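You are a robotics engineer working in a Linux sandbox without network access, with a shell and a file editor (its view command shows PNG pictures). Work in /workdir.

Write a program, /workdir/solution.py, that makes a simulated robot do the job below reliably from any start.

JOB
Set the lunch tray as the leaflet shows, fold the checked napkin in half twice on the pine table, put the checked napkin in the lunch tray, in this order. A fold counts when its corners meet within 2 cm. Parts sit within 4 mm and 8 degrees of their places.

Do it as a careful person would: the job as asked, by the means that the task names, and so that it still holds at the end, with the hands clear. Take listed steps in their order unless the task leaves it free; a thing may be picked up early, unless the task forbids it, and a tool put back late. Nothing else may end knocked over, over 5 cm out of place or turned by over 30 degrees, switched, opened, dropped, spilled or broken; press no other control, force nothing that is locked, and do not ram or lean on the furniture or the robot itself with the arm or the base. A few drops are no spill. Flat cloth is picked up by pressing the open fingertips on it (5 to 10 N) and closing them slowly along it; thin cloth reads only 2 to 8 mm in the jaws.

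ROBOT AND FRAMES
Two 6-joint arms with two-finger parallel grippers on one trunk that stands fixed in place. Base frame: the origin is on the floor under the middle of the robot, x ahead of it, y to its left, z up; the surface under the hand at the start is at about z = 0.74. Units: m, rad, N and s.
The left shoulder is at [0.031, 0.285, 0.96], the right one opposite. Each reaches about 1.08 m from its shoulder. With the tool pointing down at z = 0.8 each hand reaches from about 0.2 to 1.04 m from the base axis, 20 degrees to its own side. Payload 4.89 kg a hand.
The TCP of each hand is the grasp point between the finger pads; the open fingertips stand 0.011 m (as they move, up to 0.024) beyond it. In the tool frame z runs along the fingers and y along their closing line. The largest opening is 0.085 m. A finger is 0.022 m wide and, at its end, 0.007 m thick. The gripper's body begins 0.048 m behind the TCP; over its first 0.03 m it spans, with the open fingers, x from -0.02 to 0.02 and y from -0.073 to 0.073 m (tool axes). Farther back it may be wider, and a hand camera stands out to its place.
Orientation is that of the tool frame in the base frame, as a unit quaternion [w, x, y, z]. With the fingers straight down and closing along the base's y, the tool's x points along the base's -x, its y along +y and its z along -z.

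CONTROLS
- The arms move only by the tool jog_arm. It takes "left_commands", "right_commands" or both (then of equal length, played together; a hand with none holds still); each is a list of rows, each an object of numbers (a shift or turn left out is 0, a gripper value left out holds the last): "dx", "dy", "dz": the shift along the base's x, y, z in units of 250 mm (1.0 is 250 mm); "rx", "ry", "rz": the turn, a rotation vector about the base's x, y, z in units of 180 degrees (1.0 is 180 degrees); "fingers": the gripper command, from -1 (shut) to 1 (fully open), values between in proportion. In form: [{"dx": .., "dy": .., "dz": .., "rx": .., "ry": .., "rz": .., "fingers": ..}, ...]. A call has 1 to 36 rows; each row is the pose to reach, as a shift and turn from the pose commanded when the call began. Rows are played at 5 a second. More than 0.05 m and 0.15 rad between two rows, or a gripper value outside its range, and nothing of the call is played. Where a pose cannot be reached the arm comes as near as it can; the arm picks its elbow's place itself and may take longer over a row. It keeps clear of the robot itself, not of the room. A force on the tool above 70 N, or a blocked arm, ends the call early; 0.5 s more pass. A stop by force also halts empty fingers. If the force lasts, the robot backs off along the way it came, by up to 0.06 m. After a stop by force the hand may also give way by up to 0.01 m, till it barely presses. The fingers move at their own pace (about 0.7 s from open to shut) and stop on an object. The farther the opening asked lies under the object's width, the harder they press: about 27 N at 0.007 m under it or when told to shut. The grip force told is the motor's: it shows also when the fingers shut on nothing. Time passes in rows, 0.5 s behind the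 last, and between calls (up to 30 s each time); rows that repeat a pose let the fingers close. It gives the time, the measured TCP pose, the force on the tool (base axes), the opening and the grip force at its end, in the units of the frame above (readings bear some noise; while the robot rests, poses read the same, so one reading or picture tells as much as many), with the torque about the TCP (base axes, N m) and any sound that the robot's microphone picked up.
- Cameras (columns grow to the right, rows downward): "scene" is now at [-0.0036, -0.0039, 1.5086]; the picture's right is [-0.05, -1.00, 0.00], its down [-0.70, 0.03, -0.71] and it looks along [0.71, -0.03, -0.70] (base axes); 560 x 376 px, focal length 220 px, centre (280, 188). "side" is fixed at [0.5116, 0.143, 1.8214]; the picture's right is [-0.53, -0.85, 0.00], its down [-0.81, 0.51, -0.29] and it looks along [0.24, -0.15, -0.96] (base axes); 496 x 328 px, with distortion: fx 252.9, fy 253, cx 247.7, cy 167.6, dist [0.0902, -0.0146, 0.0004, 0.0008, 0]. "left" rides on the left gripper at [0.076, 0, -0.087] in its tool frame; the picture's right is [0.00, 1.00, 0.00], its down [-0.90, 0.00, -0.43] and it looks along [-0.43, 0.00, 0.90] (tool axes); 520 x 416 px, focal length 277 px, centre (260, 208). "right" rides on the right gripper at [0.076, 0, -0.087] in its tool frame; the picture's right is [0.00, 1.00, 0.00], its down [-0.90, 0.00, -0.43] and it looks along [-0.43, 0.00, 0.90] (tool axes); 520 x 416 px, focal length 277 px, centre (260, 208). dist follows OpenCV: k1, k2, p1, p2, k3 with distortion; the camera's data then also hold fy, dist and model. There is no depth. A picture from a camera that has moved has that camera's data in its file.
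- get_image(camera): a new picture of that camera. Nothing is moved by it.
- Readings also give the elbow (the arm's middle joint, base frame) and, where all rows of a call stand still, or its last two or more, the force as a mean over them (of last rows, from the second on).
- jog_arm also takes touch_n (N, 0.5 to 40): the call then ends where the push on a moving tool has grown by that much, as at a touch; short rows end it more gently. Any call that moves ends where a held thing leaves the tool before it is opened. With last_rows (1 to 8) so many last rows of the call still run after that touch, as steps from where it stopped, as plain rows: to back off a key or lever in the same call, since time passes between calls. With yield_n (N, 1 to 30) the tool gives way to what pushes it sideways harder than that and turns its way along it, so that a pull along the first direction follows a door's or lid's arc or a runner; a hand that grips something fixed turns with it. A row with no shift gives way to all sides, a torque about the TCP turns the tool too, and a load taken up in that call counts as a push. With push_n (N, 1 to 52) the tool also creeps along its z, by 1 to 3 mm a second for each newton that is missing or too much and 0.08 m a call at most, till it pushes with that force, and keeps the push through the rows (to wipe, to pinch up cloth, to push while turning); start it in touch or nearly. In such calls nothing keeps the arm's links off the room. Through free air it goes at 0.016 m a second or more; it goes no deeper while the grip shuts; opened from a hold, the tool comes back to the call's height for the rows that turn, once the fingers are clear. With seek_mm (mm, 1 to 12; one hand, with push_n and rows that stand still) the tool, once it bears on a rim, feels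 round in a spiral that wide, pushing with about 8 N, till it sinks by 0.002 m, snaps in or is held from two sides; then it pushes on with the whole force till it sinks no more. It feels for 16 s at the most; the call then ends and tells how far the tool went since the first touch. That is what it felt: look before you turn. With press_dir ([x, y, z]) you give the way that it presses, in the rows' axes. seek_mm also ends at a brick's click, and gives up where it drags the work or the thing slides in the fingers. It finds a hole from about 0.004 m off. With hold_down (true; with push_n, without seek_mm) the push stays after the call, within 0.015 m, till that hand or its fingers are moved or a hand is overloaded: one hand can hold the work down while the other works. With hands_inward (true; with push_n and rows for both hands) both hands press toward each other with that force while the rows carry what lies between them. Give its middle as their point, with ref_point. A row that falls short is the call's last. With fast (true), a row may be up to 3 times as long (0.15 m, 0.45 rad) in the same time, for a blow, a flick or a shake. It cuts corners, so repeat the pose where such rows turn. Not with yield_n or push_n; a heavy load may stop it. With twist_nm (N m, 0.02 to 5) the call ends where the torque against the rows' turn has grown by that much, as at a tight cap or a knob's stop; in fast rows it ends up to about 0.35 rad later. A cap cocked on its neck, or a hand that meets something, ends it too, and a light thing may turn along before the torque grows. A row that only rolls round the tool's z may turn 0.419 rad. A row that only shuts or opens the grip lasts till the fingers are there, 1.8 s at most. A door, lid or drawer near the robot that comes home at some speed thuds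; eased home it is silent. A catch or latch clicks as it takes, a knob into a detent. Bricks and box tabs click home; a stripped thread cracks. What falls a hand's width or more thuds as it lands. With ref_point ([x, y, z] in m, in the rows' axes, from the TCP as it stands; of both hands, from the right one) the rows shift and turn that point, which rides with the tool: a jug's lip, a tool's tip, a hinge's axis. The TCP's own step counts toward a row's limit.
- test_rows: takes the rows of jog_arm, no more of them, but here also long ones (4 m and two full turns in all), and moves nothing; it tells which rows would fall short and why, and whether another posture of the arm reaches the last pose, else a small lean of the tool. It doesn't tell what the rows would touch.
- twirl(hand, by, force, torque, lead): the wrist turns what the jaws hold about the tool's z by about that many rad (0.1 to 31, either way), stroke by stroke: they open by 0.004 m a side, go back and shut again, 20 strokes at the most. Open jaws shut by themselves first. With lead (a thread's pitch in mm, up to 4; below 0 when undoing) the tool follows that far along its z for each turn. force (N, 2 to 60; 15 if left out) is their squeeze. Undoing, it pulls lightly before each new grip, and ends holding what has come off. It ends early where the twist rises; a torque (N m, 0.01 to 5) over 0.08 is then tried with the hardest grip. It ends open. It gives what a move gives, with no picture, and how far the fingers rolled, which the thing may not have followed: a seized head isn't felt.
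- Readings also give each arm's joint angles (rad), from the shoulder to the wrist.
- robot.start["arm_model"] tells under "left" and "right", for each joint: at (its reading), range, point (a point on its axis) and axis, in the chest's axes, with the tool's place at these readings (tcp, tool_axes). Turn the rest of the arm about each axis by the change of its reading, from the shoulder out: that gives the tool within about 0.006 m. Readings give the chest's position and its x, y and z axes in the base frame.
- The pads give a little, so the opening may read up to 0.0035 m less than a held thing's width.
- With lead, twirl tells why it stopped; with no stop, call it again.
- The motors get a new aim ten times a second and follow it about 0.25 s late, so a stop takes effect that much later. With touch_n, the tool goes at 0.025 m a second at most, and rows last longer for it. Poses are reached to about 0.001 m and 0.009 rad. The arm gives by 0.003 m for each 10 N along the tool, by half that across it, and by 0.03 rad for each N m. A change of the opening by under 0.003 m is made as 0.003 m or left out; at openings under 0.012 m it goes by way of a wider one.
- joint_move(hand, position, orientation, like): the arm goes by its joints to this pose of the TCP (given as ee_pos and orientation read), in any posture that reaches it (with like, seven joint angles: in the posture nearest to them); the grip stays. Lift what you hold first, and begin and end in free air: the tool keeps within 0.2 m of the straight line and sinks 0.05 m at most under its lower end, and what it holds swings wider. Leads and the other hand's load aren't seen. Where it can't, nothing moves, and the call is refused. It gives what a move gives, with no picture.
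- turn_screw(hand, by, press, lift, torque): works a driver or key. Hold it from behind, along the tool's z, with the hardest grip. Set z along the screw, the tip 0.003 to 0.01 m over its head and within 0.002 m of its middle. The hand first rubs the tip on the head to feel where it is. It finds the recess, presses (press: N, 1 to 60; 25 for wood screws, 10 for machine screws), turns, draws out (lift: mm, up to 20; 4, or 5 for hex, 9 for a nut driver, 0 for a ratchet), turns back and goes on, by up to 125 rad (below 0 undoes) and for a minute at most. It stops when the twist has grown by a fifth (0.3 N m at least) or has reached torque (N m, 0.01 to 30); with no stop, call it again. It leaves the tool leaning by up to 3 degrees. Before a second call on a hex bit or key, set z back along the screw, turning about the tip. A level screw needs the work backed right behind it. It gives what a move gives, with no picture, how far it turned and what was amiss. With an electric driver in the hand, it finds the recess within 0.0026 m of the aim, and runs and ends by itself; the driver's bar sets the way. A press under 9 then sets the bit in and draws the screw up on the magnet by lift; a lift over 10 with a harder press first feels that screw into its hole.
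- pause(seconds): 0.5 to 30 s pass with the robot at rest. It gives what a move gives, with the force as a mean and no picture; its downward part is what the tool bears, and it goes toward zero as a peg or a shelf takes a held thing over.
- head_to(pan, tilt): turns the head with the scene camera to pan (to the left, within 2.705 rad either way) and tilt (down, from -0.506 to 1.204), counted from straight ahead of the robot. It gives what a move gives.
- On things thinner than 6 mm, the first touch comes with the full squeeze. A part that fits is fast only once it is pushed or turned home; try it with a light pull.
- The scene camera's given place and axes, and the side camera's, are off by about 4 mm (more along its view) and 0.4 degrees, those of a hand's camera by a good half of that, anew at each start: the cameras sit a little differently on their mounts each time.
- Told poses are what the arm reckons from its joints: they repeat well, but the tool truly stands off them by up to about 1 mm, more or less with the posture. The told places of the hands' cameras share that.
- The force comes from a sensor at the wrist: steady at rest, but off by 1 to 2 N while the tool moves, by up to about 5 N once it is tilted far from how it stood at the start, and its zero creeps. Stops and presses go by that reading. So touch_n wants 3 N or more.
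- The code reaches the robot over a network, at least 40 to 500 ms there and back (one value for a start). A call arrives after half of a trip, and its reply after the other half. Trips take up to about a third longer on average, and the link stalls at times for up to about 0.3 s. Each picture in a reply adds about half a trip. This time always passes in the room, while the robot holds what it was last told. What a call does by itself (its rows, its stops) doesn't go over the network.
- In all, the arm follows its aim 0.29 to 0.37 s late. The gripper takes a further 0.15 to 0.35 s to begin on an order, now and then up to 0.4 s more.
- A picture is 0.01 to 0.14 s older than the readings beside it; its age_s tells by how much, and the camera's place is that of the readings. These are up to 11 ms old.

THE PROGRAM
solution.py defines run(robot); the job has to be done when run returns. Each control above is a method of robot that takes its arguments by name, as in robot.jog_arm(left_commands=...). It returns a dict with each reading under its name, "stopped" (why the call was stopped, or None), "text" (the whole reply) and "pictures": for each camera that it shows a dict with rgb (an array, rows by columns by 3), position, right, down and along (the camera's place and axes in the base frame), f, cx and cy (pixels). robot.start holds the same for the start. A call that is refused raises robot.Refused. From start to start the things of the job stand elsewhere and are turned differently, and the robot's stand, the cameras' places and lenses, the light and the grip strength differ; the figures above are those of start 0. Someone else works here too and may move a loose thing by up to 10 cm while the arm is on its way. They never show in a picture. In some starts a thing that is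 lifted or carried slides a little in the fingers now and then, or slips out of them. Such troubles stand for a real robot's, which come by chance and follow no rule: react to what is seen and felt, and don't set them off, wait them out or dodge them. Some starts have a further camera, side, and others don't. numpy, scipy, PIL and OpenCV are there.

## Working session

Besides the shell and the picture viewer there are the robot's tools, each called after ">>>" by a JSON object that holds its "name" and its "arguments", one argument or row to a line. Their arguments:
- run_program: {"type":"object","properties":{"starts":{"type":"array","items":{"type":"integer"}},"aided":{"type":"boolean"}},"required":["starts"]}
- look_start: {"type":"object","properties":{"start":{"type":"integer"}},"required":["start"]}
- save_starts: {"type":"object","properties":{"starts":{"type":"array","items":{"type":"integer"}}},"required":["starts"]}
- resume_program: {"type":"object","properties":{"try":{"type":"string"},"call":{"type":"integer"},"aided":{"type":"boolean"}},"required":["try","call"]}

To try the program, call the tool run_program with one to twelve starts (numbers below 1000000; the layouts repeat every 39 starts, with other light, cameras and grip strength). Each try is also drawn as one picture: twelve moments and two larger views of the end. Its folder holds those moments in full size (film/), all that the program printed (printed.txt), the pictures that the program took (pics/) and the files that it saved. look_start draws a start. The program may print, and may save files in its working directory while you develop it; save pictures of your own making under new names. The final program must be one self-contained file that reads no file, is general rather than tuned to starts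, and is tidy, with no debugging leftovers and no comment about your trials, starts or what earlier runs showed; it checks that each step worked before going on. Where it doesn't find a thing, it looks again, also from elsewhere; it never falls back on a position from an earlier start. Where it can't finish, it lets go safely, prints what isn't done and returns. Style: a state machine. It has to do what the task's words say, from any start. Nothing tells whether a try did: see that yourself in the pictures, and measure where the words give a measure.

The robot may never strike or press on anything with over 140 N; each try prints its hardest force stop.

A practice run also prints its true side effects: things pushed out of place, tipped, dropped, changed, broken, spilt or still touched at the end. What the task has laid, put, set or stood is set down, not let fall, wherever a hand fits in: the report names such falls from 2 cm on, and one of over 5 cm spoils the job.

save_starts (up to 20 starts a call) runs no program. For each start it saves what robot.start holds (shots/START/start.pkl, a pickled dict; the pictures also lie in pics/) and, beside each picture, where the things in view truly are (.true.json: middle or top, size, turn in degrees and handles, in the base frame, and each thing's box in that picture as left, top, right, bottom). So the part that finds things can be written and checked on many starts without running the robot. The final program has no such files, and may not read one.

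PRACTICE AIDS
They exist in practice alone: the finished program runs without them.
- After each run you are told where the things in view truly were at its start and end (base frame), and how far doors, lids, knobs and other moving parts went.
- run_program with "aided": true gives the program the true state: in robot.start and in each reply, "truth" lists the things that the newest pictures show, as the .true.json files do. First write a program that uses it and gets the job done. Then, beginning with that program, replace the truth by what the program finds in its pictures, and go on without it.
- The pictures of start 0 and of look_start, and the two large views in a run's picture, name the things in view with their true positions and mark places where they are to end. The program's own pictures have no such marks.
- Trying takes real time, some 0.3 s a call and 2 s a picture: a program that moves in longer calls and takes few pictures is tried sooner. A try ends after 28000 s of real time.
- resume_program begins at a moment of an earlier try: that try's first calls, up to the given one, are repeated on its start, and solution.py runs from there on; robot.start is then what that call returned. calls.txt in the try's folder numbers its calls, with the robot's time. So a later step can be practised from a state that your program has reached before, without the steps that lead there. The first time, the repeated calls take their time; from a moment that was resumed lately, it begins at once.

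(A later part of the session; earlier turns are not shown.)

View /workdir/tmp/a.png

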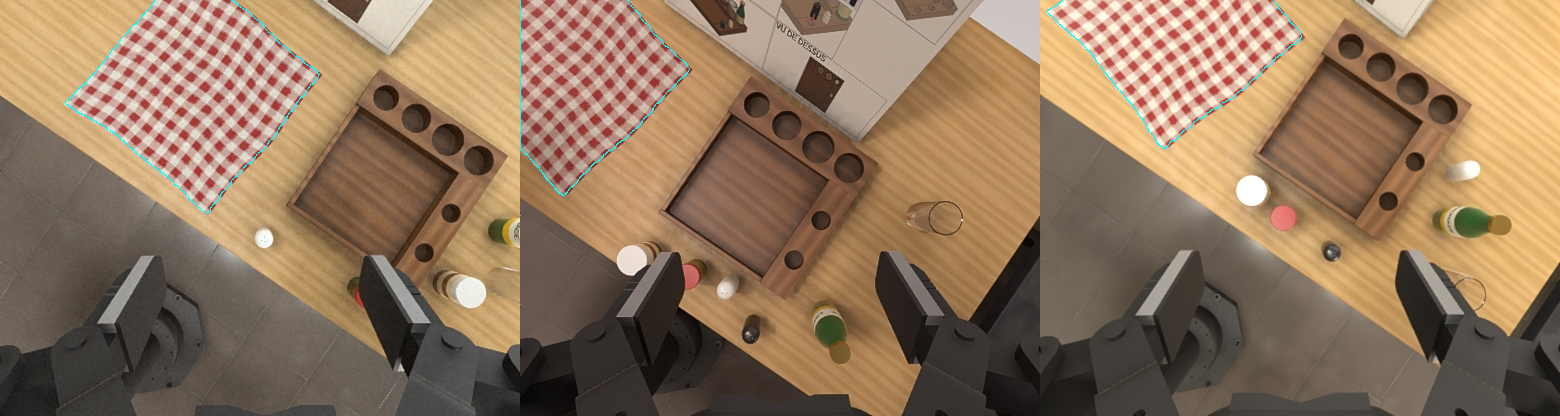

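```bash
cd /workdir && cat mk.sh && wc -l src/*.py dev/*.py && cat src/a_head.py src/b_see.py
```

```text
cd /workdir; cat src/*.py "$@" > solution.py; python3 -c "import ast;ast.parse(open('solution.py').read())"; date
    86 src/a_head.py
   368 src/b_see.py
   164 src/c_move.py
   247 src/d_job.py
     8 src/f_run.py
    36 dev/base0.py
    59 dev/base1.py
    38 dev/cl.py
    78 dev/cl2.py
     9 dev/data.py
    18 dev/exp10.py
    46 dev/exp11.py
    33 dev/exp12.py
    19 dev/exp13.py
    54 dev/exp14.py
    78 dev/exp15.py
    52 dev/exp2.py
    38 dev/exp3.py
    38 dev/exp4.py
    53 dev/exp5.py
    75 dev/exp6.py
    44 dev/exp7.py
    22 dev/exp8.py
    69 dev/exp9.py
     1 dev/ids.py
    96 dev/it1.py
    75 dev/it2.py
    23 dev/kin.py
    12 dev/mont.py
    13 dev/show.py
    28 dev/t_geo.py
    14 dev/t_meas.py
    20 dev/t_nap.py
    21 dev/t_part.py
    11 dev/t_slide.py
    17 dev/t_tray.py
    22 dev/vis.py
    48 dev/wrap.py
  2133 total
"""Set the lunch tray, fold the checked napkin twice and put it in the tray.

The right hand stands the six parts in their pockets.  Both hands then fold the
napkin and carry it over.  Everything is found with the right hand's camera.
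"""
from collections import Counter
from dataclasses import dataclass
from enum import Enum, auto
from itertools import product

import cv2
import numpy as np
from scipy.optimize import least_squares
from scipy.spatial.transform import Rotation

X, Y, Z = np.eye(3)
HANDS = ("left", "right")
SIDE = {"left": 1, "right": -1}

TABLE = 0.74            # height of the pine table
FULL_GAP = 0.085        # largest opening of a gripper
CAMERA_AT = np.array([0.076, 0.0, -0.087])          # hand camera in the tool frame
CAMERA_AXES = np.array([[0.0, -0.9027, -0.4303], [1.0, 0.0, 0.0], [0.0, -0.4303, 0.9027]])

# The tray in its own frame: x away from the robot, origin under its middle.
TRAY_HALF = np.array([0.1385, 0.1297])
TRAY_FLOOR = 0.006
TRAY_TOP = 0.0277
TRAY_INNER = (0.0688, -0.0777)                      # inner edges of the two pocket blocks
NAPKIN_PLACE = np.array([-0.031, 0.022])


class Unfinished(Exception):
    """The job cannot go on."""


@dataclass(frozen=True)
class Part:
    """An upright round part and the pocket that the leaflet gives it."""
    name: str
    radius: float
    height: float
    colour: str
    rim: tuple          # height and radius of the circle that shows best from above
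    grip: tuple         # height and width at which it is held
    pocket: tuple       # x, y and radius in the tray's frame


PARTS = (
    Part("olive jar", 0.0205, 0.052, "red", (0.052, 0.0201), (0.041, 0.041), (0.1041, 0.0942, 0.0215)),
    Part("tiramisu jar", 0.0235, 0.062, "white", (0.062, 0.0232), (0.043, 0.047), (0.1041, 0.0332, 0.0245)),
    Part("small glass", 0.026, 0.075, "clear", (0.075, 0.0248), (0.053, 0.051), (0.1041, -0.0308, 0.027)),
    Part("lemonade bottle", 0.024, 0.138, "green", (0.138, 0.013), (0.116, 0.029), (0.1041, -0.0928, 0.025)),
    Part("salt cellar", 0.015, 0.056, "white", (0.048, 0.0141), (0.041, 0.030), (0.005, -0.1038, 0.0161)),
    Part("pepper pot", 0.015, 0.056, "black", (0.048, 0.0141), (0.041, 0.030), (-0.075, -0.1038, 0.0161)),
)


# ---------------------------------------------------------------- geometry

def turn(axis, angle):
    return Rotation.from_rotvec(axis * angle).as_matrix()


def heading(angle):
    return np.array([np.cos(angle), np.sin(angle), 0.0])


def at_height(point, height):
    """The point straight over or under `point` at this height above the table."""
    return np.array([point[0], point[1], TABLE + height])


def circle(count):
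    angles = np.arange(count) * 2 * np.pi / count
    return np.column_stack([np.cos(angles), np.sin(angles), np.zeros(count)])


def robust_solve(matrix, values, scale, weights=1.0):
    """Least squares that ignores outliers; gives the solution and the residuals."""
    residual = values
    for width in (4, 4, 2, 2, 1, 1, 1):
        root = np.sqrt(weights) / (1 + (residual / (width * scale)) ** 2)
        solution = np.linalg.lstsq(matrix * root[:, None], values * root, rcond=None)[0]
        residual = values - matrix @ solution
    return solution, residual


# ------------------------------------------------------------------ vision

CONVINCING = {"red": 0.5, "white": 0.58, "clear": 0.38, "green": 0.44, "black": 0.48}


def ramp(values, low, high):
    """0 at `low`, 1 at `high`, in proportion between them."""
    return np.clip((values - low) / (high - low), 0, 1).astype(np.float32)


def pine_colour(picture):
    """The colour of the table top, against which all other colours are judged."""
    rgb = cv2.blur(picture["rgb"].astype(np.float32), (3, 3)) + 4
    red, green, blue = rgb.transpose(2, 0, 1)
    wood = (green > 0.68 * red) & (green < 0.92 * red) & (blue < 0.75 * green) & (red > 70)
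    return np.median(rgb[wood] if wood.sum() > 2000 else rgb.reshape(-1, 3), axis=0)


class Grid:
    """A level raster; rows run along x and columns along y."""

    def __init__(self, low, high, step):
        self.step = step
        self.xy = np.stack(np.meshgrid(np.arange(low[0], high[0], step),
                                       np.arange(low[1], high[1], step), indexing="ij"), axis=-1)

    @classmethod
    def around(cls, point, reach, step):
        return cls(np.subtract(point[:2], reach), np.add(point[:2], reach), step)

    def points(self, height):
        return np.dstack([self.xy, np.full(self.xy.shape[:2], TABLE + height)])

    def peak(self, score):
        index = np.unravel_index(np.argmax(score), score.shape)
        return at_height(self.xy[index], 0), float(score[index])

    def polar(self, radius):
        """Distance and direction of each cell of a kernel that covers this radius."""
        reach = int(radius / self.step) + 1
        x, y = np.mgrid[-reach:reach + 1, -reach:reach + 1] * self.step
        return np.hypot(x, y), np.arctan2(y, x)


def correlate(image, kernel):
    return cv2.filter2D(image.astype(np.float32), -1, kernel.astype(np.float32),
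                        borderType=cv2.BORDER_CONSTANT)


class View:
    """A hand camera's picture, with the hand itself masked out."""

    def __init__(self, picture, gap, pine, mount):
        self.picture = picture
        self.rgb = ((picture["rgb"].astype(np.float32) + 4) / pine).astype(np.float32)
        self.centre = np.array([picture["cx"], picture["cy"]]) - 0.5
        self.free = self.clear_of_hand(gap)
        self.remount(mount)

    def remount(self, mount):
        """Correct the told place of the camera by a shift and a turn on its mount."""
        axes = np.column_stack([self.picture[key] for key in ("right", "down", "along")])
        self.origin = self.picture["position"] + axes @ mount[:3]
        self.axes = axes @ Rotation.from_rotvec(mount[3:]).as_matrix()

    def clear_of_hand(self, gap):
        free = np.ones(self.rgb.shape[:2], np.uint8)
        tip = 0.0255 - 1.75 * gap ** 2
        for side in (1, -1):
            def section(z, inner, outer, half):
                return [(x, side * y, z) for x in (-half, half) for y in (inner, outer)]
            heel = section(tip - 0.034, gap / 2 - 0.001, gap / 2 + 0.014, 0.013)
            pad = section(tip + 0.001, gap / 2 - 0.001, gap / 2 + 0.008, 0.012) + heel
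            link = section(-0.055, 0.01 + gap / 5, 0.05 + gap / 3, 0.021) + heel
            palm = section(-0.058, 0, 0.07, 0.02) + section(-0.075, 0, 0.07, 0.025)
            for corners in (pad, link, palm):
                pixels = self.pixels((np.array(corners) - CAMERA_AT) @ CAMERA_AXES)
                cv2.fillConvexPoly(free, cv2.convexHull(pixels.round().astype(np.int32)), 0)
        return cv2.erode(free, np.ones((3, 3), np.uint8)).astype(np.float32)

    def hide(self, part, foot):
        """Leave out what a part with its foot at this point covers."""
        ring = (part.radius + 0.001) * circle(16) + foot
        outline = self.project(np.vstack([ring, ring + part.height * Z]))
        cv2.fillConvexPoly(self.free, cv2.convexHull(outline.clip(-3000, 3000).astype(np.int32)), 0)

    def pixels(self, local):
        return self.centre + self.picture["f"] * local[..., :2] / np.maximum(local[..., 2:], 1e-3)

    def project(self, points):
        return self.pixels((points - self.origin) @ self.axes)

    def unproject(self, pixels, height):
        rays = np.concatenate([(pixels - self.centre) / self.picture["f"],
                               np.ones(pixels.shape[:-1] + (1,))], axis=-1) @ self.axes.T
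        return self.origin + rays * (TABLE + height - self.origin[2]) / rays[..., 2:]

    def sample(self, points):
        """The colours at a 2-d array of points, and whether each point is in sight."""
        where = self.project(points).astype(np.float32)
        rgb = cv2.remap(self.rgb, where, None, cv2.INTER_CUBIC, borderMode=cv2.BORDER_REPLICATE)
        seen = cv2.remap(self.free, where, None, cv2.INTER_NEAREST, borderValue=0)
        return np.maximum(rgb, 0.02), seen

    def trace(self, points, normals, reach, dark_line=False):
        """How far along its normal the edge at each point lies, and how clear it is."""
        offsets = np.linspace(-reach, reach, 41)
        lines = points[:, None] + offsets[:, None] * normals[:, None]
        rgb, seen = self.sample(lines)
        per_pixel = 41 / np.linalg.norm(self.project(lines[:, -1]) - self.project(lines[:, 0]), axis=1)
        rgb = cv2.GaussianBlur(np.sqrt(rgb), (0, 1), 0.6 * float(np.median(per_pixel)))
        slope = np.gradient(rgb, axis=1) * per_pixel[:, None, None]
        if dark_line:
            strength = np.gradient(slope[..., 0], axis=1) * per_pixel[:, None]
        else:
            strength = np.linalg.norm(slope, axis=2)
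        best = np.argmax((strength * np.exp(-0.5 * (offsets / reach) ** 2))[:, 1:-1], axis=1) + 1
        before, peak, after = (strength[np.arange(len(best)), best + k] for k in (-1, 0, 1))
        fine = np.clip(0.5 * (before - after) / np.minimum(before - 2 * peak + after, -1e-9), -1, 1)
        return offsets[best] + fine * reach / 20, ramp(peak, 0.012, 0.05) * seen.min(axis=1)


def likeness(rgb, colour):
    """How well each pixel fits the named colour, from 0 to 1."""
    red, green, blue = np.moveaxis(np.log(rgb), -1, 0)
    redness, yellowness = red - green + 0.2, green - blue + 0.36
    grey = ramp(np.abs(redness), 0.12, 0.07) * ramp(np.abs(yellowness), 0.17, 0.09)
    return {
        "red": lambda: ramp(redness, 0.2, 0.35) * ramp(yellowness, 0.18, 0.11),
        "white": lambda: grey * ramp(green, -0.2, 0.05),
        "black": lambda: grey * ramp(green, -0.1, -0.5),
        "green": lambda: ramp(redness, 0.02, -0.12) * ramp(yellowness, 0.15, 0.3),
        "gold": lambda: ramp(redness, -0.08, 0.0) * ramp(yellowness, 0.2, 0.4),
        "pine": lambda: ramp(yellowness, 0.14, 0.22) * ramp(np.abs(redness - 0.19), 0.09, 0.05),
        "walnut": lambda: ramp(redness, 0.19, 0.25) * ramp(yellowness, 0.08, 0.14) * ramp(green, -0.1, -0.3),
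    }[colour]()


def ring_evidence(rgb, seen, grid, radius):
    """For each cell, the share of a circle round it that shows as an edge, and the share in sight."""
    smooth = cv2.GaussianBlur(np.sqrt(rgb), (0, 0), 0.7)
    along_x, along_y = np.gradient(smooth, axis=(0, 1))
    weight = seen / ((along_x ** 2 + along_y ** 2).sum(axis=2) + 0.03 ** 2)
    distance, angle = grid.polar(radius + 0.004)
    ring = np.exp(-0.5 * ((distance - radius) / 0.0012) ** 2)
    ring /= ring.sum()
    edges = (correlate((along_x ** 2 - along_y ** 2).sum(axis=2) * weight, ring * np.cos(2 * angle))
             + correlate(2 * (along_x * along_y).sum(axis=2) * weight, ring * np.sin(2 * angle)))
    return edges, correlate(seen, ring)


class Tray:
    """Where the tray lies."""

    def __init__(self, centre, yaw):
        self.centre, self.yaw = at_height(centre, 0), yaw

    def point(self, local, height=0.0):
        return self.centre + turn(Z, self.yaw) @ [local[0], local[1], height]

    def local(self, points):
        return (points[..., :2] - self.centre[:2]) @ turn(Z, self.yaw)[:2, :2]

    def ground(self, point):
        """The height on which a thing stands at this point."""
        return TRAY_FLOOR if (np.abs(self.local(point)) < TRAY_HALF).all() else 0.0

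    def outline(self, empty):
        """Points and outward normals of the top edges: the outer sides first, then the inner ones."""
        (far, left), (inner_x, inner_y) = TRAY_HALF, TRAY_INNER
        points, normals = [], []
        for start, end, normal in (((far, -left), (far, left), X), ((-far, -left), (far, -left), -Y),
                                   ((inner_x, inner_y), (inner_x, left), -X),
                                   ((-far, inner_y), (inner_x, inner_y), Y)):
            points.append(np.linspace([*start, 0], [*end, 0], 32)[2:-2])
            normals.append(np.tile(normal, (28, 1)))
        for part in empty:
            points.append(np.array([*part.pocket[:2], 0]) + part.pocket[2] * circle(40))
            normals.append(-circle(40))
        rotation = turn(Z, self.yaw)
        return np.vstack(points) @ rotation.T + self.centre + TRAY_TOP * Z, np.vstack(normals) @ rotation.T

    def trace(self, view, empty, reach):
        """The outline with its offsets in this view; outer edges count only where their wall is hidden."""
        points, normals = self.outline(empty)
        offsets, clear = view.trace(points, normals, reach)
        clear[:56] *= (((view.origin - points) * normals).sum(axis=1) < 0)[:56]
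        return points, normals, offsets, clear

    def fitted(self, view, empty, reaches=(0.006, 0.003, 0.002)):
        """The tray that fits the edges in this view best, and the share of them that agree."""
        tray, agreeing = self, 0.0
        for reach in reaches:
            points, normals, offsets, clear = tray.trace(view, empty, reach)
            if clear.sum() < 25:
                return self, 0.0
            lever = np.cross(points - tray.centre, normals)[:, 2]
            step, residual = robust_solve(np.column_stack([normals[:, :2], lever]), offsets, reach / 5, clear)
            tray = Tray(tray.centre[:2] + step[:2], tray.yaw + step[2])
            agreeing = clear[np.abs(residual) < 0.0007].sum() / clear.sum()
        return tray, agreeing


def search_tray(view, empty):
    """Find the tray anywhere on the table; None if it does not show."""
    grid = Grid((0.35, -0.75), (1.25, 0.45), 0.003)
    rgb, seen = view.sample(grid.points(TRAY_TOP))
    wood = (likeness(rgb, "walnut") - likeness(rgb, "pine")) * seen
    distance, angle = grid.polar(0.22)
    best = (0.0, None)
    for yaw in np.arange(-0.4, 0.41, 0.05):
        beyond = np.maximum(np.abs(distance * np.cos(angle - yaw)) - TRAY_HALF[0],
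                            np.abs(distance * np.sin(angle - yaw)) - TRAY_HALF[1])
        inside, outside = (beyond < 0) & (beyond > -0.025), (beyond > 0) & (beyond < 0.025)
        centre, score = grid.peak(correlate(wood, inside / inside.sum() - outside / outside.sum()))
        if score > best[0]:
            best = (score, Tray(centre, yaw))
    if best[0] < 0.5:
        return None
    tray, agreeing = best[1].fitted(view, empty, (0.012, 0.008, 0.005, 0.003))
    return tray if agreeing > 0.4 else None


def calibrate(views, tray):
    """The camera's error on its mount that makes all views of the empty tray agree."""
    marks = []
    for view in views:
        fit, agreeing = tray.fitted(view, PARTS, (0.01, 0.006, 0.003))
        points, normals, offsets, clear = fit.trace(view, PARTS, 0.003)
        marks.append((view.project(points + offsets[:, None] * normals), clear * (agreeing > 0.4)))

    def misfit(values):
        points, normals = Tray(values[6:8], values[8]).outline(PARTS)
        for view in views:
            view.remount(values[:6])
        return np.concatenate([((view.unproject(pixels, TRAY_TOP) - points) * normals).sum(axis=1)
                               for view, (pixels, _) in zip(views, marks)])

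    def cost(values, weights):
        return np.r_[misfit(values) * weights / 0.003, values[:3] / 0.002, values[3:6] / 0.004]

    guess = np.r_[np.zeros(6), tray.centre[:2], tray.yaw]
    for width in (0.005, 0.002, 0.001, 0.001):
        weights = np.concatenate([clear for _, clear in marks]) / (1 + (misfit(guess) / width) ** 2)
        guess = least_squares(cost, guess, args=(weights,), x_scale=0.001).x
    misfit(guess)
    return guess[:6], Tray(guess[6:8], guess[8])


def part_evidence(view, part, grid, foot=0.0):
    """For each cell, how much it looks as if the part stood there, and how well that shows."""
    height, radius = part.rim
    rgb, seen = view.sample(grid.points(foot + height))
    ring, in_sight = ring_evidence(rgb, seen, grid, radius)
    ring = np.maximum(ring, 0) / np.maximum(in_sight, 0.6)
    distance = grid.polar(radius + 0.008)[0]
    disc = (distance < 0.8 * radius) / (distance < 0.8 * radius).sum()
    if part.colour == "clear":
        line = cv2.morphologyEx(np.log(rgb[..., 0]), cv2.MORPH_BLACKHAT, np.ones((5, 5), np.uint8))
        band = np.abs(distance - radius) < 0.0012
        colour = correlate(ramp(line, 0.1, 0.35) * seen, band / band.sum()) / np.maximum(in_sight, 0.6)
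    elif part.colour == "green":
        cap = correlate(likeness(rgb, "gold") * seen, disc)
        rgb, seen = view.sample(grid.points(foot + 0.08))
        wide = (distance < 0.021) / (distance < 0.021).sum()
        colour = cap * ramp(correlate(likeness(rgb, "green") * seen, wide), 0.03, 0.25)
    else:
        match = likeness(rgb, part.colour) * seen
        band = (distance > radius + 0.003) & (distance < radius + 0.008)
        colour = correlate(match, disc) * ramp(correlate(match, band / band.sum()), 0.8, 0.3)
    return np.sqrt(ring * np.maximum(colour, 0)), ramp(in_sight, 0.5, 0.9)


def search_part(views, part, grid, allowed=True, foot=0.0):
    """The foot of the upright part by all these views together; None if it does not show."""
    evidence = [part_evidence(view, part, grid, foot) for view in views]
    score = sum(score * sight for score, sight in evidence) / (sum(sight for _, sight in evidence) + 0.2)
    place, best = grid.peak(score * allowed)
    return place + foot * Z if best > CONVINCING[part.colour] else None


def measure_part(view, part, foot):
    """Fit the part's rim near `foot` (a point under it): the foot, the error of size, the share that fits."""
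    height, radius = part.rim
    foot, swell, agreeing = np.array(foot), 0.0, 0.0
    normals = circle(72)
    shown = np.ones(72)
    if height < part.height:            # a dome: towards the camera its body hides the outline
        towards = (view.origin - foot) * [1, 1, 0]
        shown = normals @ towards < 0.45 * np.linalg.norm(towards)
    for reach in (0.005, 0.003, 0.002):
        points = foot + height * Z + (radius + swell) * normals
        offsets, clear = view.trace(points, normals, reach, dark_line=part.colour == "clear")
        clear = clear * shown
        if clear.sum() < 10:
            return foot, swell, 0.0
        step, residual = robust_solve(np.column_stack([normals[:, :2], np.ones(72)]), offsets, reach / 6, clear)
        foot[:2] += step[:2]
        swell += step[2]
        agreeing = clear[np.abs(residual) < 0.0005].sum() / shown.sum()
    return foot, swell, agreeing


def table_region(views, grid):
    """The cells of the grid that lie on the pine table."""
    wood = np.zeros(grid.xy.shape[:2], bool)
    for view in views:
        rgb, seen = view.sample(grid.points(0))
        wood |= np.maximum(likeness(rgb, "pine"), likeness(rgb, "walnut")) * seen > 0.5
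    wood = cv2.morphologyEx(wood.astype(np.uint8), cv2.MORPH_OPEN, np.ones((5, 5), np.uint8))
    region = np.zeros_like(wood)
    patches = cv2.findContours(wood, cv2.RETR_EXTERNAL, cv2.CHAIN_APPROX_SIMPLE)[0]
    if patches:
        cv2.fillConvexPoly(region, cv2.convexHull(max(patches, key=cv2.contourArea)), 1)
    return region > 0


def near_edge(views):
    """The x of the table's near edge, from the views that look down on it from above the table."""
    grid = Grid((0.3, -0.6), (0.85, 0.5), 0.001)
    found = []
    for view in views:
        rgb, seen = view.sample(grid.points(0))
        wood = cv2.blur(likeness(rgb, "pine") * seen, (1, 3))
        step = correlate(wood - (1 - wood) * seen, np.r_[-np.ones(15), 0, np.ones(15)][:, None] / 30)
        edge = grid.xy[step.argmax(axis=0), 0, 0][step.max(axis=0) > 0.85]
        found += list(edge[edge < view.origin[0] - 0.02])
    if len(found) < 50:
        raise Unfinished("the table's edge was not found")
    return float(np.median(found))


def napkin_outline(view, height=0.002):
    """Points round the checked napkin as it shows in this view; None if it does not."""
    grid = Grid((0.35, -0.45), (1.2, 0.75), 0.001)
    rgb, seen = view.sample(grid.points(height))
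    red, green, blue = np.moveaxis(np.log(cv2.blur(rgb, (3, 3))), -1, 0)
    undyed = (green - blue < -0.235) & (seen > 0)
    checks = cv2.morphologyEx((undyed & (red - green > 0.06)).astype(np.uint8), cv2.MORPH_OPEN, np.ones((4, 4)))
    near_checks = cv2.dilate(checks, cv2.getStructuringElement(cv2.MORPH_ELLIPSE, (45, 45))) > 0
    cloth = (undyed & near_checks & ((red - green > -0.02) | (green > -0.25))).astype(np.uint8)
    cloth = cv2.morphologyEx(cv2.morphologyEx(cloth, cv2.MORPH_CLOSE, np.ones((5, 5))), cv2.MORPH_OPEN, np.ones((4, 4)))
    patches = cv2.findContours(cloth, cv2.RETR_EXTERNAL, cv2.CHAIN_APPROX_NONE)[0]
    largest = max(patches, key=cv2.contourArea, default=None)
    if largest is None or cv2.contourArea(largest) < 4000:
        return None
    return grid.points(0)[largest[:, 0, 1], largest[:, 0, 0]]


class Sheet:
    """The napkin's outline, taken as a four-cornered sheet."""

    def __init__(self, outline):
        self.outline = outline
        flat = outline[:, :2].astype(np.float32)
        box = cv2.minAreaRect(flat * 1000)
        self.yaw = (np.radians(box[2]) + np.pi / 4) % (np.pi / 2) - np.pi / 4
        diagonals = [heading(self.yaw + np.pi * k / 4) for k in (3, 5, 7, 1)]
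        self.corners = np.array([outline[np.argmax(outline @ diagonal)] for diagonal in diagonals])
        near_left, near_right, far_right, far_left = self.corners
        self.centre = self.corners.mean(axis=0)
        lengthwise = (far_left + far_right - near_left - near_right) / 2
        self.yaw = np.arctan2(lengthwise[1], lengthwise[0])
        self.length = np.linalg.norm(lengthwise)
        self.width = np.linalg.norm(near_left + far_left - near_right - far_right) / 2
        self.filled = cv2.contourArea(flat * 1000) / (box[1][0] * box[1][1])
```

```bash
cd /workdir && cat src/c_move.py src/f_run.py dev/wrap.py
```

```text
# ------------------------------------------------------------------ motion
#
# A pose is (x, y, z, yaw, tilt, lean).  With all angles 0 the fingers point down
# and the hand's camera is on the far side.  Tilt swings the fingers towards the
# camera's side, lean swings them along their closing line.  Yaw stays within one
# turn from the arm's plane, as the wrist does, so poses can be mixed in proportion.

FINGERS_DOWN = np.diag([1.0, -1.0, -1.0])
FINGERTIP = np.array([0, 0, 0.024])     # the tips of nearly shut fingers, in the tool frame


def axes_of(pose):
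    return turn(Z, pose[3]) @ turn(Y, -pose[4]) @ turn(X, pose[5]) @ FINGERS_DOWN


def pose_with(offset, point, yaw, tilt=0.0, lean=0.0):
    """The pose that brings the tool-frame point `offset` to `point`."""
    pose = np.r_[point, yaw, tilt, lean]
    pose[:3] -= axes_of(pose) @ offset
    return pose


def shifted(pose, shift):
    return np.r_[pose[:3] + shift, pose[3:]]


def wrist_of(hand, pose):
    """The wrist's centre as seen from the shoulder, and the heading of the arm's plane."""
    wrist = pose[:3] - 0.242 * axes_of(pose)[:, 2] - [0.06, 0.42 * SIDE[hand], 0.96]
    aside = np.arcsin(min(1.0, 0.134 / np.hypot(wrist[0], wrist[1])))
    return wrist, np.arctan2(wrist[1], wrist[0]) + SIDE[hand] * aside


def spare_reach(hand, pose):
    """How much stretch the arm has left in this pose; below 0 it is out of reach."""
    wrist, plane = wrist_of(hand, pose)
    axes = axes_of(pose)
    link = np.cross(axes[:, 2], heading(plane + np.pi / 2))
    link /= np.linalg.norm(link)
    joint = wrist - 0.1 * link
    roll = np.arctan2(np.cross(link, axes[:, 0]) @ axes[:, 2], -link @ axes[:, 0])
    return min(0.8169 - np.hypot(joint @ heading(plane), joint[2]), (3.05 - abs(roll)) * 0.2)


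def camera_over(point, height, roll=0.3, tilt=0.45):
    """The right hand's pose with its camera here, rolled so far from the arm's plane."""
    pose = pose_with(CAMERA_AT, at_height(point, height), roll, tilt)
    for _ in range(4):
        pose = pose_with(CAMERA_AT, at_height(point, height), wrist_of("right", pose)[1] + roll, tilt)
    return pose


def sighting(target, height):
    """The right hand's pose that shows what lies round this point, from as near overhead as it reaches."""
    towards = np.arctan2(target[1] + 0.42, target[0] - 0.06)
    for back in np.arange(0.09, 0.5, 0.02):
        pose = camera_over(target - back * heading(towards), height, 0.3, 0.45 + np.arctan((back - 0.09) / height))
        if spare_reach("right", pose) > 0.015:
            break
    return pose


def pair(centre, direction, half, height, lean=0.0, alike=False):
    """Both hands' poses, side by side with their fingertips `half` to either side of `centre`.

    The fingers close along `direction` and lean that way, further where an arm's reach asks for it.
    The cameras are on the outer sides, or both on the right if `alike`.
    """
    poses = {}
    for hand in HANDS:
        tip = at_height(centre, height) + SIDE[hand] * half * heading(direction + np.pi / 2)
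        sense = 1 if alike or hand == "right" else -1
        options = [pose_with(FINGERTIP, tip, direction + np.pi + sense * np.pi / 2, 0, sense * (lean + extra))
                   for extra in sorted(np.arange(-0.8, 0.81, 0.02), key=abs)]
        poses[hand] = next((pose for pose in options if spare_reach(hand, pose) > 0.012), options[0])
    return poses


def clearance(pose, gap, obstacles):
    """The least distance from the hand, taken as balls, to upright (foot, radius, height) things."""
    balls = [(0, 0, -0.09, 0.042), (0, 0, -0.14, 0.045), (*CAMERA_AT, 0.025)]
    for side in (1, -1):
        balls += [(0, side * (gap / 2 + 0.004), 0.012, 0.012), (0, side * (gap / 2 + 0.012), -0.02, 0.015),
                  (0, side * (gap / 4 + 0.032), -0.058, 0.02)]
    balls = np.array(balls)
    centres = pose[:3] + balls[:, :3] @ axes_of(pose).T
    least = 1.0
    for foot, radius, height in obstacles:
        beside = np.maximum(np.linalg.norm(centres[:, :2] - foot[:2], axis=1) - radius, 0)
        over = np.maximum(centres[:, 2] - foot[2] - height, 0)
        least = min(least, (np.hypot(beside, over) - balls[:, 3]).min())
    return least


class Arms:
    """Plays paths of poses and keeps the latest readings."""

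    def __init__(self, robot):
        self.robot = robot
        self.reading = robot.start
        self.aim = {hand: self.measured(hand) for hand in HANDS}

    def measured(self, hand):
        w, x, y, z = self.reading[hand + "_orientation"]
        yaw, pitch, lean = Rotation.from_matrix(
            Rotation.from_quat([x, y, z, w]).as_matrix() @ FINGERS_DOWN).as_euler("ZYX")
        pose = np.r_[self.reading[hand + "_ee_pos"], yaw, -pitch, lean]
        plane = wrist_of(hand, pose)[1]
        pose[3] = plane + (yaw - plane) % (2 * np.pi)
        return pose

    def gap(self, hand):
        return self.reading[hand + "_finger_gap"]

    def play(self, paths, gaps=None, **options):
        """Play one pose a row for each hand; False if that was stopped or fell short."""
        length = len(next(iter(paths.values())))
        gaps = gaps if isinstance(gaps, list) else [gaps] * length
        for first in range(0, length, 36):
            rows = slice(first, first + 36)
            commands = {hand + "_commands": [self.row(hand, pose, gap) for pose, gap in zip(path[rows], gaps[rows])]
                        for hand, path in paths.items()}
            self.reading = self.robot.jog_arm(**commands, **options)
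            arrived = not self.reading["stopped"]
            for hand, path in paths.items():
                self.aim[hand] = np.array(path[rows][-1])
                miss = np.abs(self.measured(hand) - self.aim[hand])
                short = miss[:3].max() > 0.005 or miss[3:].max() > 0.04
                if short or self.reading["stopped"] or "push_n" in options:
                    self.aim[hand] = self.measured(hand)
                arrived = arrived and ("push_n" in options or not short)
            if not arrived:
                return False
        return True

    def row(self, hand, pose, gap):
        shift = (pose[:3] - self.aim[hand][:3]) / 0.25
        twist = Rotation.from_matrix(axes_of(pose) @ axes_of(self.aim[hand]).T).as_rotvec() / np.pi
        row = dict(zip(("dx", "dy", "dz", "rx", "ry", "rz"), map(float, np.r_[shift, twist])))
        if gap is not None:
            row["fingers"] = float(np.clip(2 * gap / FULL_GAP - 1, -1, 1))
        return row

    def move(self, ways, gap=None, step=0.04, **options):
        """Go through each hand's list of poses together, at most `step` a row, and come to rest."""
        paths = {hand: [self.aim[hand]] for hand in ways}
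        for goals in zip(*ways.values()):
            legs = {hand: (paths[hand][-1], goal) for hand, goal in zip(ways, goals)}
            count = max(max(np.linalg.norm((end - start)[:3]) / step, np.abs(end - start)[3:].sum() / 0.14)
                        for start, end in legs.values())
            for hand, (start, end) in legs.items():
                paths[hand] += list(np.linspace(start, end, int(count) + 2)[1:])
        return self.play({hand: path[1:] + path[-1:] for hand, path in paths.items()}, gap, **options)

    def nudge(self, hands, shift, gap=None, step=0.04, **options):
        return self.move({hand: [shifted(self.aim[hand], shift)] for hand in hands}, gap, step, **options)

    def fingers(self, hands, gap, rows=3):
        return self.play({hand: [self.aim[hand]] * rows for hand in hands}, gap)

    def together(self, pairs, gap=None, step=0.04, **options):
        return self.move({hand: [poses[hand] for poses in pairs] for hand in HANDS}, gap, step, **options)


def run(robot):
    job = Job(robot)
    try:
        job.run()
    except (Unfinished, robot.Refused) as trouble:
        print(f"Not finished: {trouble}.")


# ---- development logging
import json as _json, traceback as _tb, builtins as _bi
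np.set_printoptions(precision=4,suppress=True,linewidth=200)
_log=open('log.txt','w')
def print(*a): _bi.print(*a,file=_log,flush=True)
_SH=[]; TRUTH={}
class _Robot:
    def __init__(s,r): s.r=r; s.start=r.start; s.Refused=r.Refused; s.last=r.start; s.n=0; s.note(r.start)
    def note(s,rep):
        for t in rep.get('truth') or []: TRUTH[t['name']+('_top' if 'top' in t else '')]=t
    def jog_arm(s,**k):
        rep=s.last=s.r.jog_arm(**k); s.n+=1
        snd=[l for l in rep['text'].split('\n') if 'sound' in l or 'heard' in l]
        print('  #%d t%.0f'%(s.n,rep['t']),*['%s%d %s F%s g%.4f'%(h[0],len(k[h+'_commands']),rep[h+'_ee_pos'],rep[h+'_wrist_force'],rep[h+'_finger_gap']) for h in HANDS if h+'_commands' in k],{a:b for a,b in k.items() if 'comm' not in a} or '',('STOP '+rep['stopped'][:90]) if rep['stopped'] else '',*snd)
        return rep
    def get_image(s,camera):
        rep=s.r.get_image(camera=camera); s.n+=1; s.note(rep)
        _SH.append(dict(tag=_ST[0],cam=camera,truth=rep.get('truth'),pos=s.last['right_ee_pos'],quat=s.last['right_orientation'],gap=s.last['right_finger_gap'],n=s.n)); _json.dump(_SH,open('shots.json','w'))
        print('  #%d picture'%s.n,camera); return rep
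    def __getattr__(s,n):
        def f(**k): s.n+=1; return getattr(s.r,n)(**k)
        return f
_ST=['']
def _state(n,f):
    def g(self):
        _ST[0]=n+' '+(self.part.name if self.part else ''); print('STATE',_ST[0]); return f(self)
    return g
for _s in State:
    if hasattr(Job,_s.name.lower()): setattr(Job,_s.name.lower(),_state(_s.name,getattr(Job,_s.name.lower())))
def _short(v):
    if isinstance(v,Tray): return 'Tray(%s %.4f)'%(v.centre[:2],v.yaw)
    if isinstance(v,(tuple,list)): return ' '.join(map(_short,v))
    if isinstance(v,(float,np.floating)): return '%.4f'%v
    return getattr(v,'name',None) or str(v).replace('\n','')
def _spy(f):
    def g(*a,**k):
        r=f(*a,**k); print('   ',f.__name__,_short(r)); return r
    return g
for _n in ('measure_part','search_part','calibrate','search_tray','search_lying','napkin_outline','table_edge'):
    if _n in globals(): globals()[_n]=_spy(globals()[_n])
Tray.fitted=_spy(Tray.fitted); Job.held_foot=_spy(Job.held_foot)
_run=run
def run(robot):
    try: _run(_Robot(robot))
    except Exception: print('CRASH',_tb.format_exc())
    print('END')
```

```bash
cd /workdir && cat src/d_job.py
```

```text
# --------------------------------------------------------------------- job

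class State(Enum):
    SURVEY = auto()
    NEXT_PART = auto()
    FIND_PART = auto()
    PICK_PART = auto()
    SEAT_PART = auto()
    CHECK_PART = auto()
    FIND_NAPKIN = auto()
    DRAW_NAPKIN = auto()
    FIRST_FOLD = auto()
    SECOND_FOLD = auto()
    CARRY_NAPKIN = auto()
    CHECK_NAPKIN = auto()
    DONE = auto()


RIGHT = ("right",)
PAD = np.array([0, 0, 0.012])           # the point between the pads that lies on a held part's axis
LEFT_PARKED = np.array([0.45, 0.52, 1.08, np.pi, 0, 0])
VANTAGES = ((0.62, -0.25), (0.82, -0.42), (0.62, 0.02), (0.8, -0.12), (0.55, -0.5), (0.68, 0.2))


class Job:
    """The state machine: each state is a method that returns the next state."""

    def __init__(self, robot):
        self.robot = robot
        self.arms = Arms(robot)
        self.visits = Counter()
        self.pine = None
        self.mount = np.zeros(6)
        self.tray = None
        self.feet = {}                  # where each part was last seen standing
        self.seated = []
        self.part = None

    def run(self):
        state = State.SURVEY
        while state is not State.DONE:
            self.visits[state, self.part] += 1
            if self.visits[state, self.part] > 8:
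                raise Unfinished(f"the step {state.name} keeps failing")
            state = getattr(self, state.name.lower())()

    # ---- looking

    def look(self):
        picture = self.robot.get_image(camera="right")["pictures"]["right"]
        if self.pine is None:
            self.pine = pine_colour(picture)
        return View(picture, self.arms.gap("right"), self.pine, self.mount)

    def look_from(self, pose):
        self.travel(pose, FULL_GAP)
        return self.look()

    def travel(self, goal, gap=None, height=0.185):
        """Take the right hand to a pose, above all that stands on the table."""
        start = self.arms.aim["right"]
        way = [shifted(pose, max(TABLE + height - pose[2], 0) * Z) for pose in (start, goal)]
        return self.arms.move({"right": self.skirting_leaflet(*way) + [goal]}, gap)

    def skirting_leaflet(self, start, goal):
        """A way between two poses that keeps out of the room behind the tray."""
        way = [start, goal]
        if self.tray is not None and max(start[1], goal[1]) > self.tray.centre[1] - TRAY_HALF[1]:
            way[1:1] = [shifted(pose, min(self.tray.centre[0] + 0.105 - pose[0], 0) * X) for pose in way]
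        return way

    def empty_pockets(self):
        return [part for part in PARTS if part not in self.seated]

    def obstacles(self):
        """All the parts but the one in work, as (foot, radius, height)."""
        return [(foot, part.radius, part.height) for part, foot in self.feet.items() if part != self.part]

    def locate_parts(self, views, parts):
        """Note where these parts stand, on the table or in the tray; gives those that do not show."""
        grid = Grid((0.4, -0.72), (1.2, 0.45), 0.002)
        allowed = table_region(views, grid)
        for part in self.seated:
            allowed &= np.linalg.norm(grid.xy - self.feet[part][:2], axis=2) > part.radius + 0.01
        for part in parts:
            self.feet.pop(part, None)
            foot = search_part(views, part, grid, allowed, TRAY_FLOOR / 2)
            if foot is not None:
                self.feet[part] = at_height(foot, self.tray.ground(foot))
        return [part for part in parts if part not in self.feet]

    # ---- setting the tray

    def survey(self):
        """Find the tray, calibrate the camera on it and find the parts."""
        self.arms.move({"left": [LEFT_PARKED]}, FULL_GAP)
        poses = [camera_over((0.52, -0.25), 0.5, np.pi, 0)] + [camera_over(point, 0.5) for point in VANTAGES]
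        for pose in poses:
            views = [self.look_from(pose)]
            self.tray = search_tray(views[0], PARTS)
            if self.tray is not None:
                break
        else:
            raise Unfinished("the lunch tray was not found")
        for offset, height, roll, tilt in (((-0.2, -0.04), 0.34, np.pi, 0), ((-0.08, -0.1), 0.36, 1.5, 0.45),
                                           ((-0.16, -0.04), 0.42, 0.25, 0.45), ((-0.02, -0.2), 0.42, 0.25, 0.45)):
            views.append(self.look_from(camera_over(self.tray.point(offset), height, roll, tilt)))
        self.mount, self.tray = calibrate(views, self.tray)
        self.edge = near_edge(views)
        missing = self.locate_parts(views, PARTS)
        for point in VANTAGES:
            if missing:
                views.append(self.look_from(camera_over(point, 0.42)))
                missing = self.locate_parts(views, missing)
        return State.NEXT_PART

    def next_part(self):
        if not self.empty_pockets():
            self.part = None
            return State.FIND_NAPKIN
        self.part = self.empty_pockets()[0]
        return State.PICK_PART if self.part in self.feet else State.FIND_PART

    def find_part(self):
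        """Look for the part in work from one vantage after another."""
        last = self.feet.get(self.part, self.arms.aim["right"])
        views = []
        for point in (last[:2] - [0.06, 0], *VANTAGES):
            views.append(self.look_from(camera_over(point, 0.4)))
            if not self.locate_parts(views, [self.part]):
                return State.PICK_PART
        raise Unfinished(f"the {self.part.name} was not found")

    def hold_pose(self, foot, tilt, gap):
        """The pose that holds the part at this place with most room round the hand, and its spare reach."""
        def rating(pose):
            reach = min(spare_reach("right", shifted(pose, rise * Z)) for rise in (0, 0.07))
            return min(clearance(pose, gap, self.obstacles()), 0.02) + 10 * min(reach - 0.01, 0), reach

        plane = wrist_of("right", camera_over(foot, 0.15))[1]
        poses = {roll: pose_with(PAD, foot + self.part.grip[0] * Z, plane + roll, tilt)
                 for roll in np.arange(0.2, 2.8, 0.1)}
        best = poses[max(poses, key=lambda roll: rating(poses[roll])[0] - 0.003 * roll)]
        return best, rating(best)[1]

    def pick_part(self):
        """Hover over the part, look, go down round it, look again and grip."""
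        part, foot = self.part, self.feet[self.part]
        opening = 2 * part.radius + 0.022 if part.colour != "green" else part.grip[1] + 0.024
        for tilt in (0.45, 0.55, 0.65, 0.75):
            grasp, reach = self.hold_pose(foot, tilt, opening)
            self.seat_pose, seat_reach = self.hold_pose(self.tray.point(part.pocket, TRAY_FLOOR), tilt,
                                                        part.grip[1] + 0.009)
            if min(reach, seat_reach) > 0.008:
                break
        drop = (part.height - part.grip[0] + 0.028) * Z
        self.travel(shifted(grasp, drop), opening)
        view = self.look()
        seen = search_part([view], part, Grid.around(foot, 0.13, 0.0015), foot=foot[2] - TABLE)
        if seen is None:
            return State.FIND_PART
        self.feet[part] = measure_part(view, part, seen)[0]
        if np.linalg.norm(self.feet[part] - foot) > 0.009:
            return State.PICK_PART
        grasp = shifted(grasp, self.feet[part] - foot)
        arrived = self.arms.move({"right": [shifted(grasp, drop - 0.005 * Z), grasp]}, step=0.008, touch_n=6)
        view = self.look()
        foot, swell, agreeing = measure_part(view, part, self.feet[part])
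        if not arrived or agreeing < 0.45 or abs(swell) > 0.001:
            self.arms.nudge(RIGHT, 0.08 * Z, step=0.02)
            return State.FIND_PART
        self.foot_in_view = (foot - view.origin) @ view.axes
        self.arms.fingers(RIGHT, 0.0)
        if not self.holds_part():
            self.arms.fingers(RIGHT, opening)
            return State.FIND_PART
        return State.SEAT_PART

    def holds_part(self):
        return abs(self.arms.gap("right") - self.part.grip[1]) < 0.005

    def held_foot(self, view):
        """Where the held part's foot is: as gripped, and centred by the fingers."""
        expected = view.origin + view.axes @ self.foot_in_view
        foot, _, agreeing = measure_part(view, self.part, expected)
        across = view.axes[:, 0]
        return expected + across * ((foot - expected) @ across if agreeing > 0.25 else 0)

    def carry(self, goal):
        """Take the held part to a pose, no higher than the things on its way ask for."""
        start = self.arms.aim["right"]
        below = self.part.grip[0] + 0.011
        for height in np.arange(TRAY_TOP + 0.022, 0.2, 0.01):
            way = self.skirting_leaflet(*(np.r_[pose[:2], TABLE + height + below, pose[3:]] for pose in (start, goal)))
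            poses = np.vstack([np.linspace(a, b, 15) for a, b in zip(way, way[1:])])
            if all(clearance(pose, self.part.grip[1], self.obstacles()) > 0.012
                   and all(foot[2] + tall + 0.015 < TABLE + height
                           or np.linalg.norm(pose[:2] - foot[:2]) > radius + self.part.radius + 0.02
                           for foot, radius, tall in self.obstacles()) for pose in poses):
                break
        return self.arms.move({"right": way}, step=0.03)

    def seat_part(self):
        """Carry the part to just before its pocket, sight both, and lower it in."""
        part = self.part
        self.carry(shifted(self.seat_pose, -0.055 * heading(self.seat_pose[3])))
        if not self.holds_part():
            return State.FIND_PART
        view = self.look()
        foot = self.held_foot(view)
        for other, place in {**self.feet, part: foot}.items():
            view.hide(other, place)
        tray, agreeing = self.tray.fitted(view, self.empty_pockets())
        if agreeing < 0.6:
            raise Unfinished("the lunch tray has moved")
        self.tray = tray
        mouth = tray.point(part.pocket, TRAY_TOP)
        shift = mouth + 0.014 * Z - foot
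        self.arms.move({"right": [shifted(self.arms.aim["right"], shift * [1, 1, k]) for k in (0, 1)]}, step=0.025)
        if not self.holds_part():
            return State.FIND_PART
        level = shifted(self.arms.aim["right"], mouth - self.held_foot(self.look()))
        rise = 0.011
        for offset in np.vstack([np.zeros(3), 0.0015 * circle(6), 0.003 * circle(12)]):
            self.arms.move({"right": [shifted(level, offset + rise * Z)]}, step=0.003)
            self.arms.nudge(RIGHT, -(rise + 0.027) * Z, step=0.0017, touch_n=4)
            rise = self.arms.aim["right"][2] - level[2] + 0.004
            if rise < -0.002 or not self.holds_part():
                break
            self.arms.nudge(RIGHT, 0.004 * Z)
        else:
            raise Unfinished(f"the {part.name} does not go into its pocket")
        self.arms.fingers(RIGHT, self.arms.gap("right") + 0.009)
        self.arms.nudge(RIGHT, (part.height - part.grip[0] + 0.03) * Z, step=0.015)
        return State.CHECK_PART

    def check_part(self):
        """See that the part stands on the floor of its pocket."""
        place = self.tray.point(self.part.pocket, TRAY_FLOOR)
        foot, swell, agreeing = measure_part(self.look(), self.part, place)
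        if agreeing < 0.35 or np.linalg.norm(foot - place) > 0.0035 or abs(swell) > 0.09 * self.part.rim[1]:
            return State.FIND_PART
        self.feet[self.part] = place
        self.seated.append(self.part)
        return State.NEXT_PART
```

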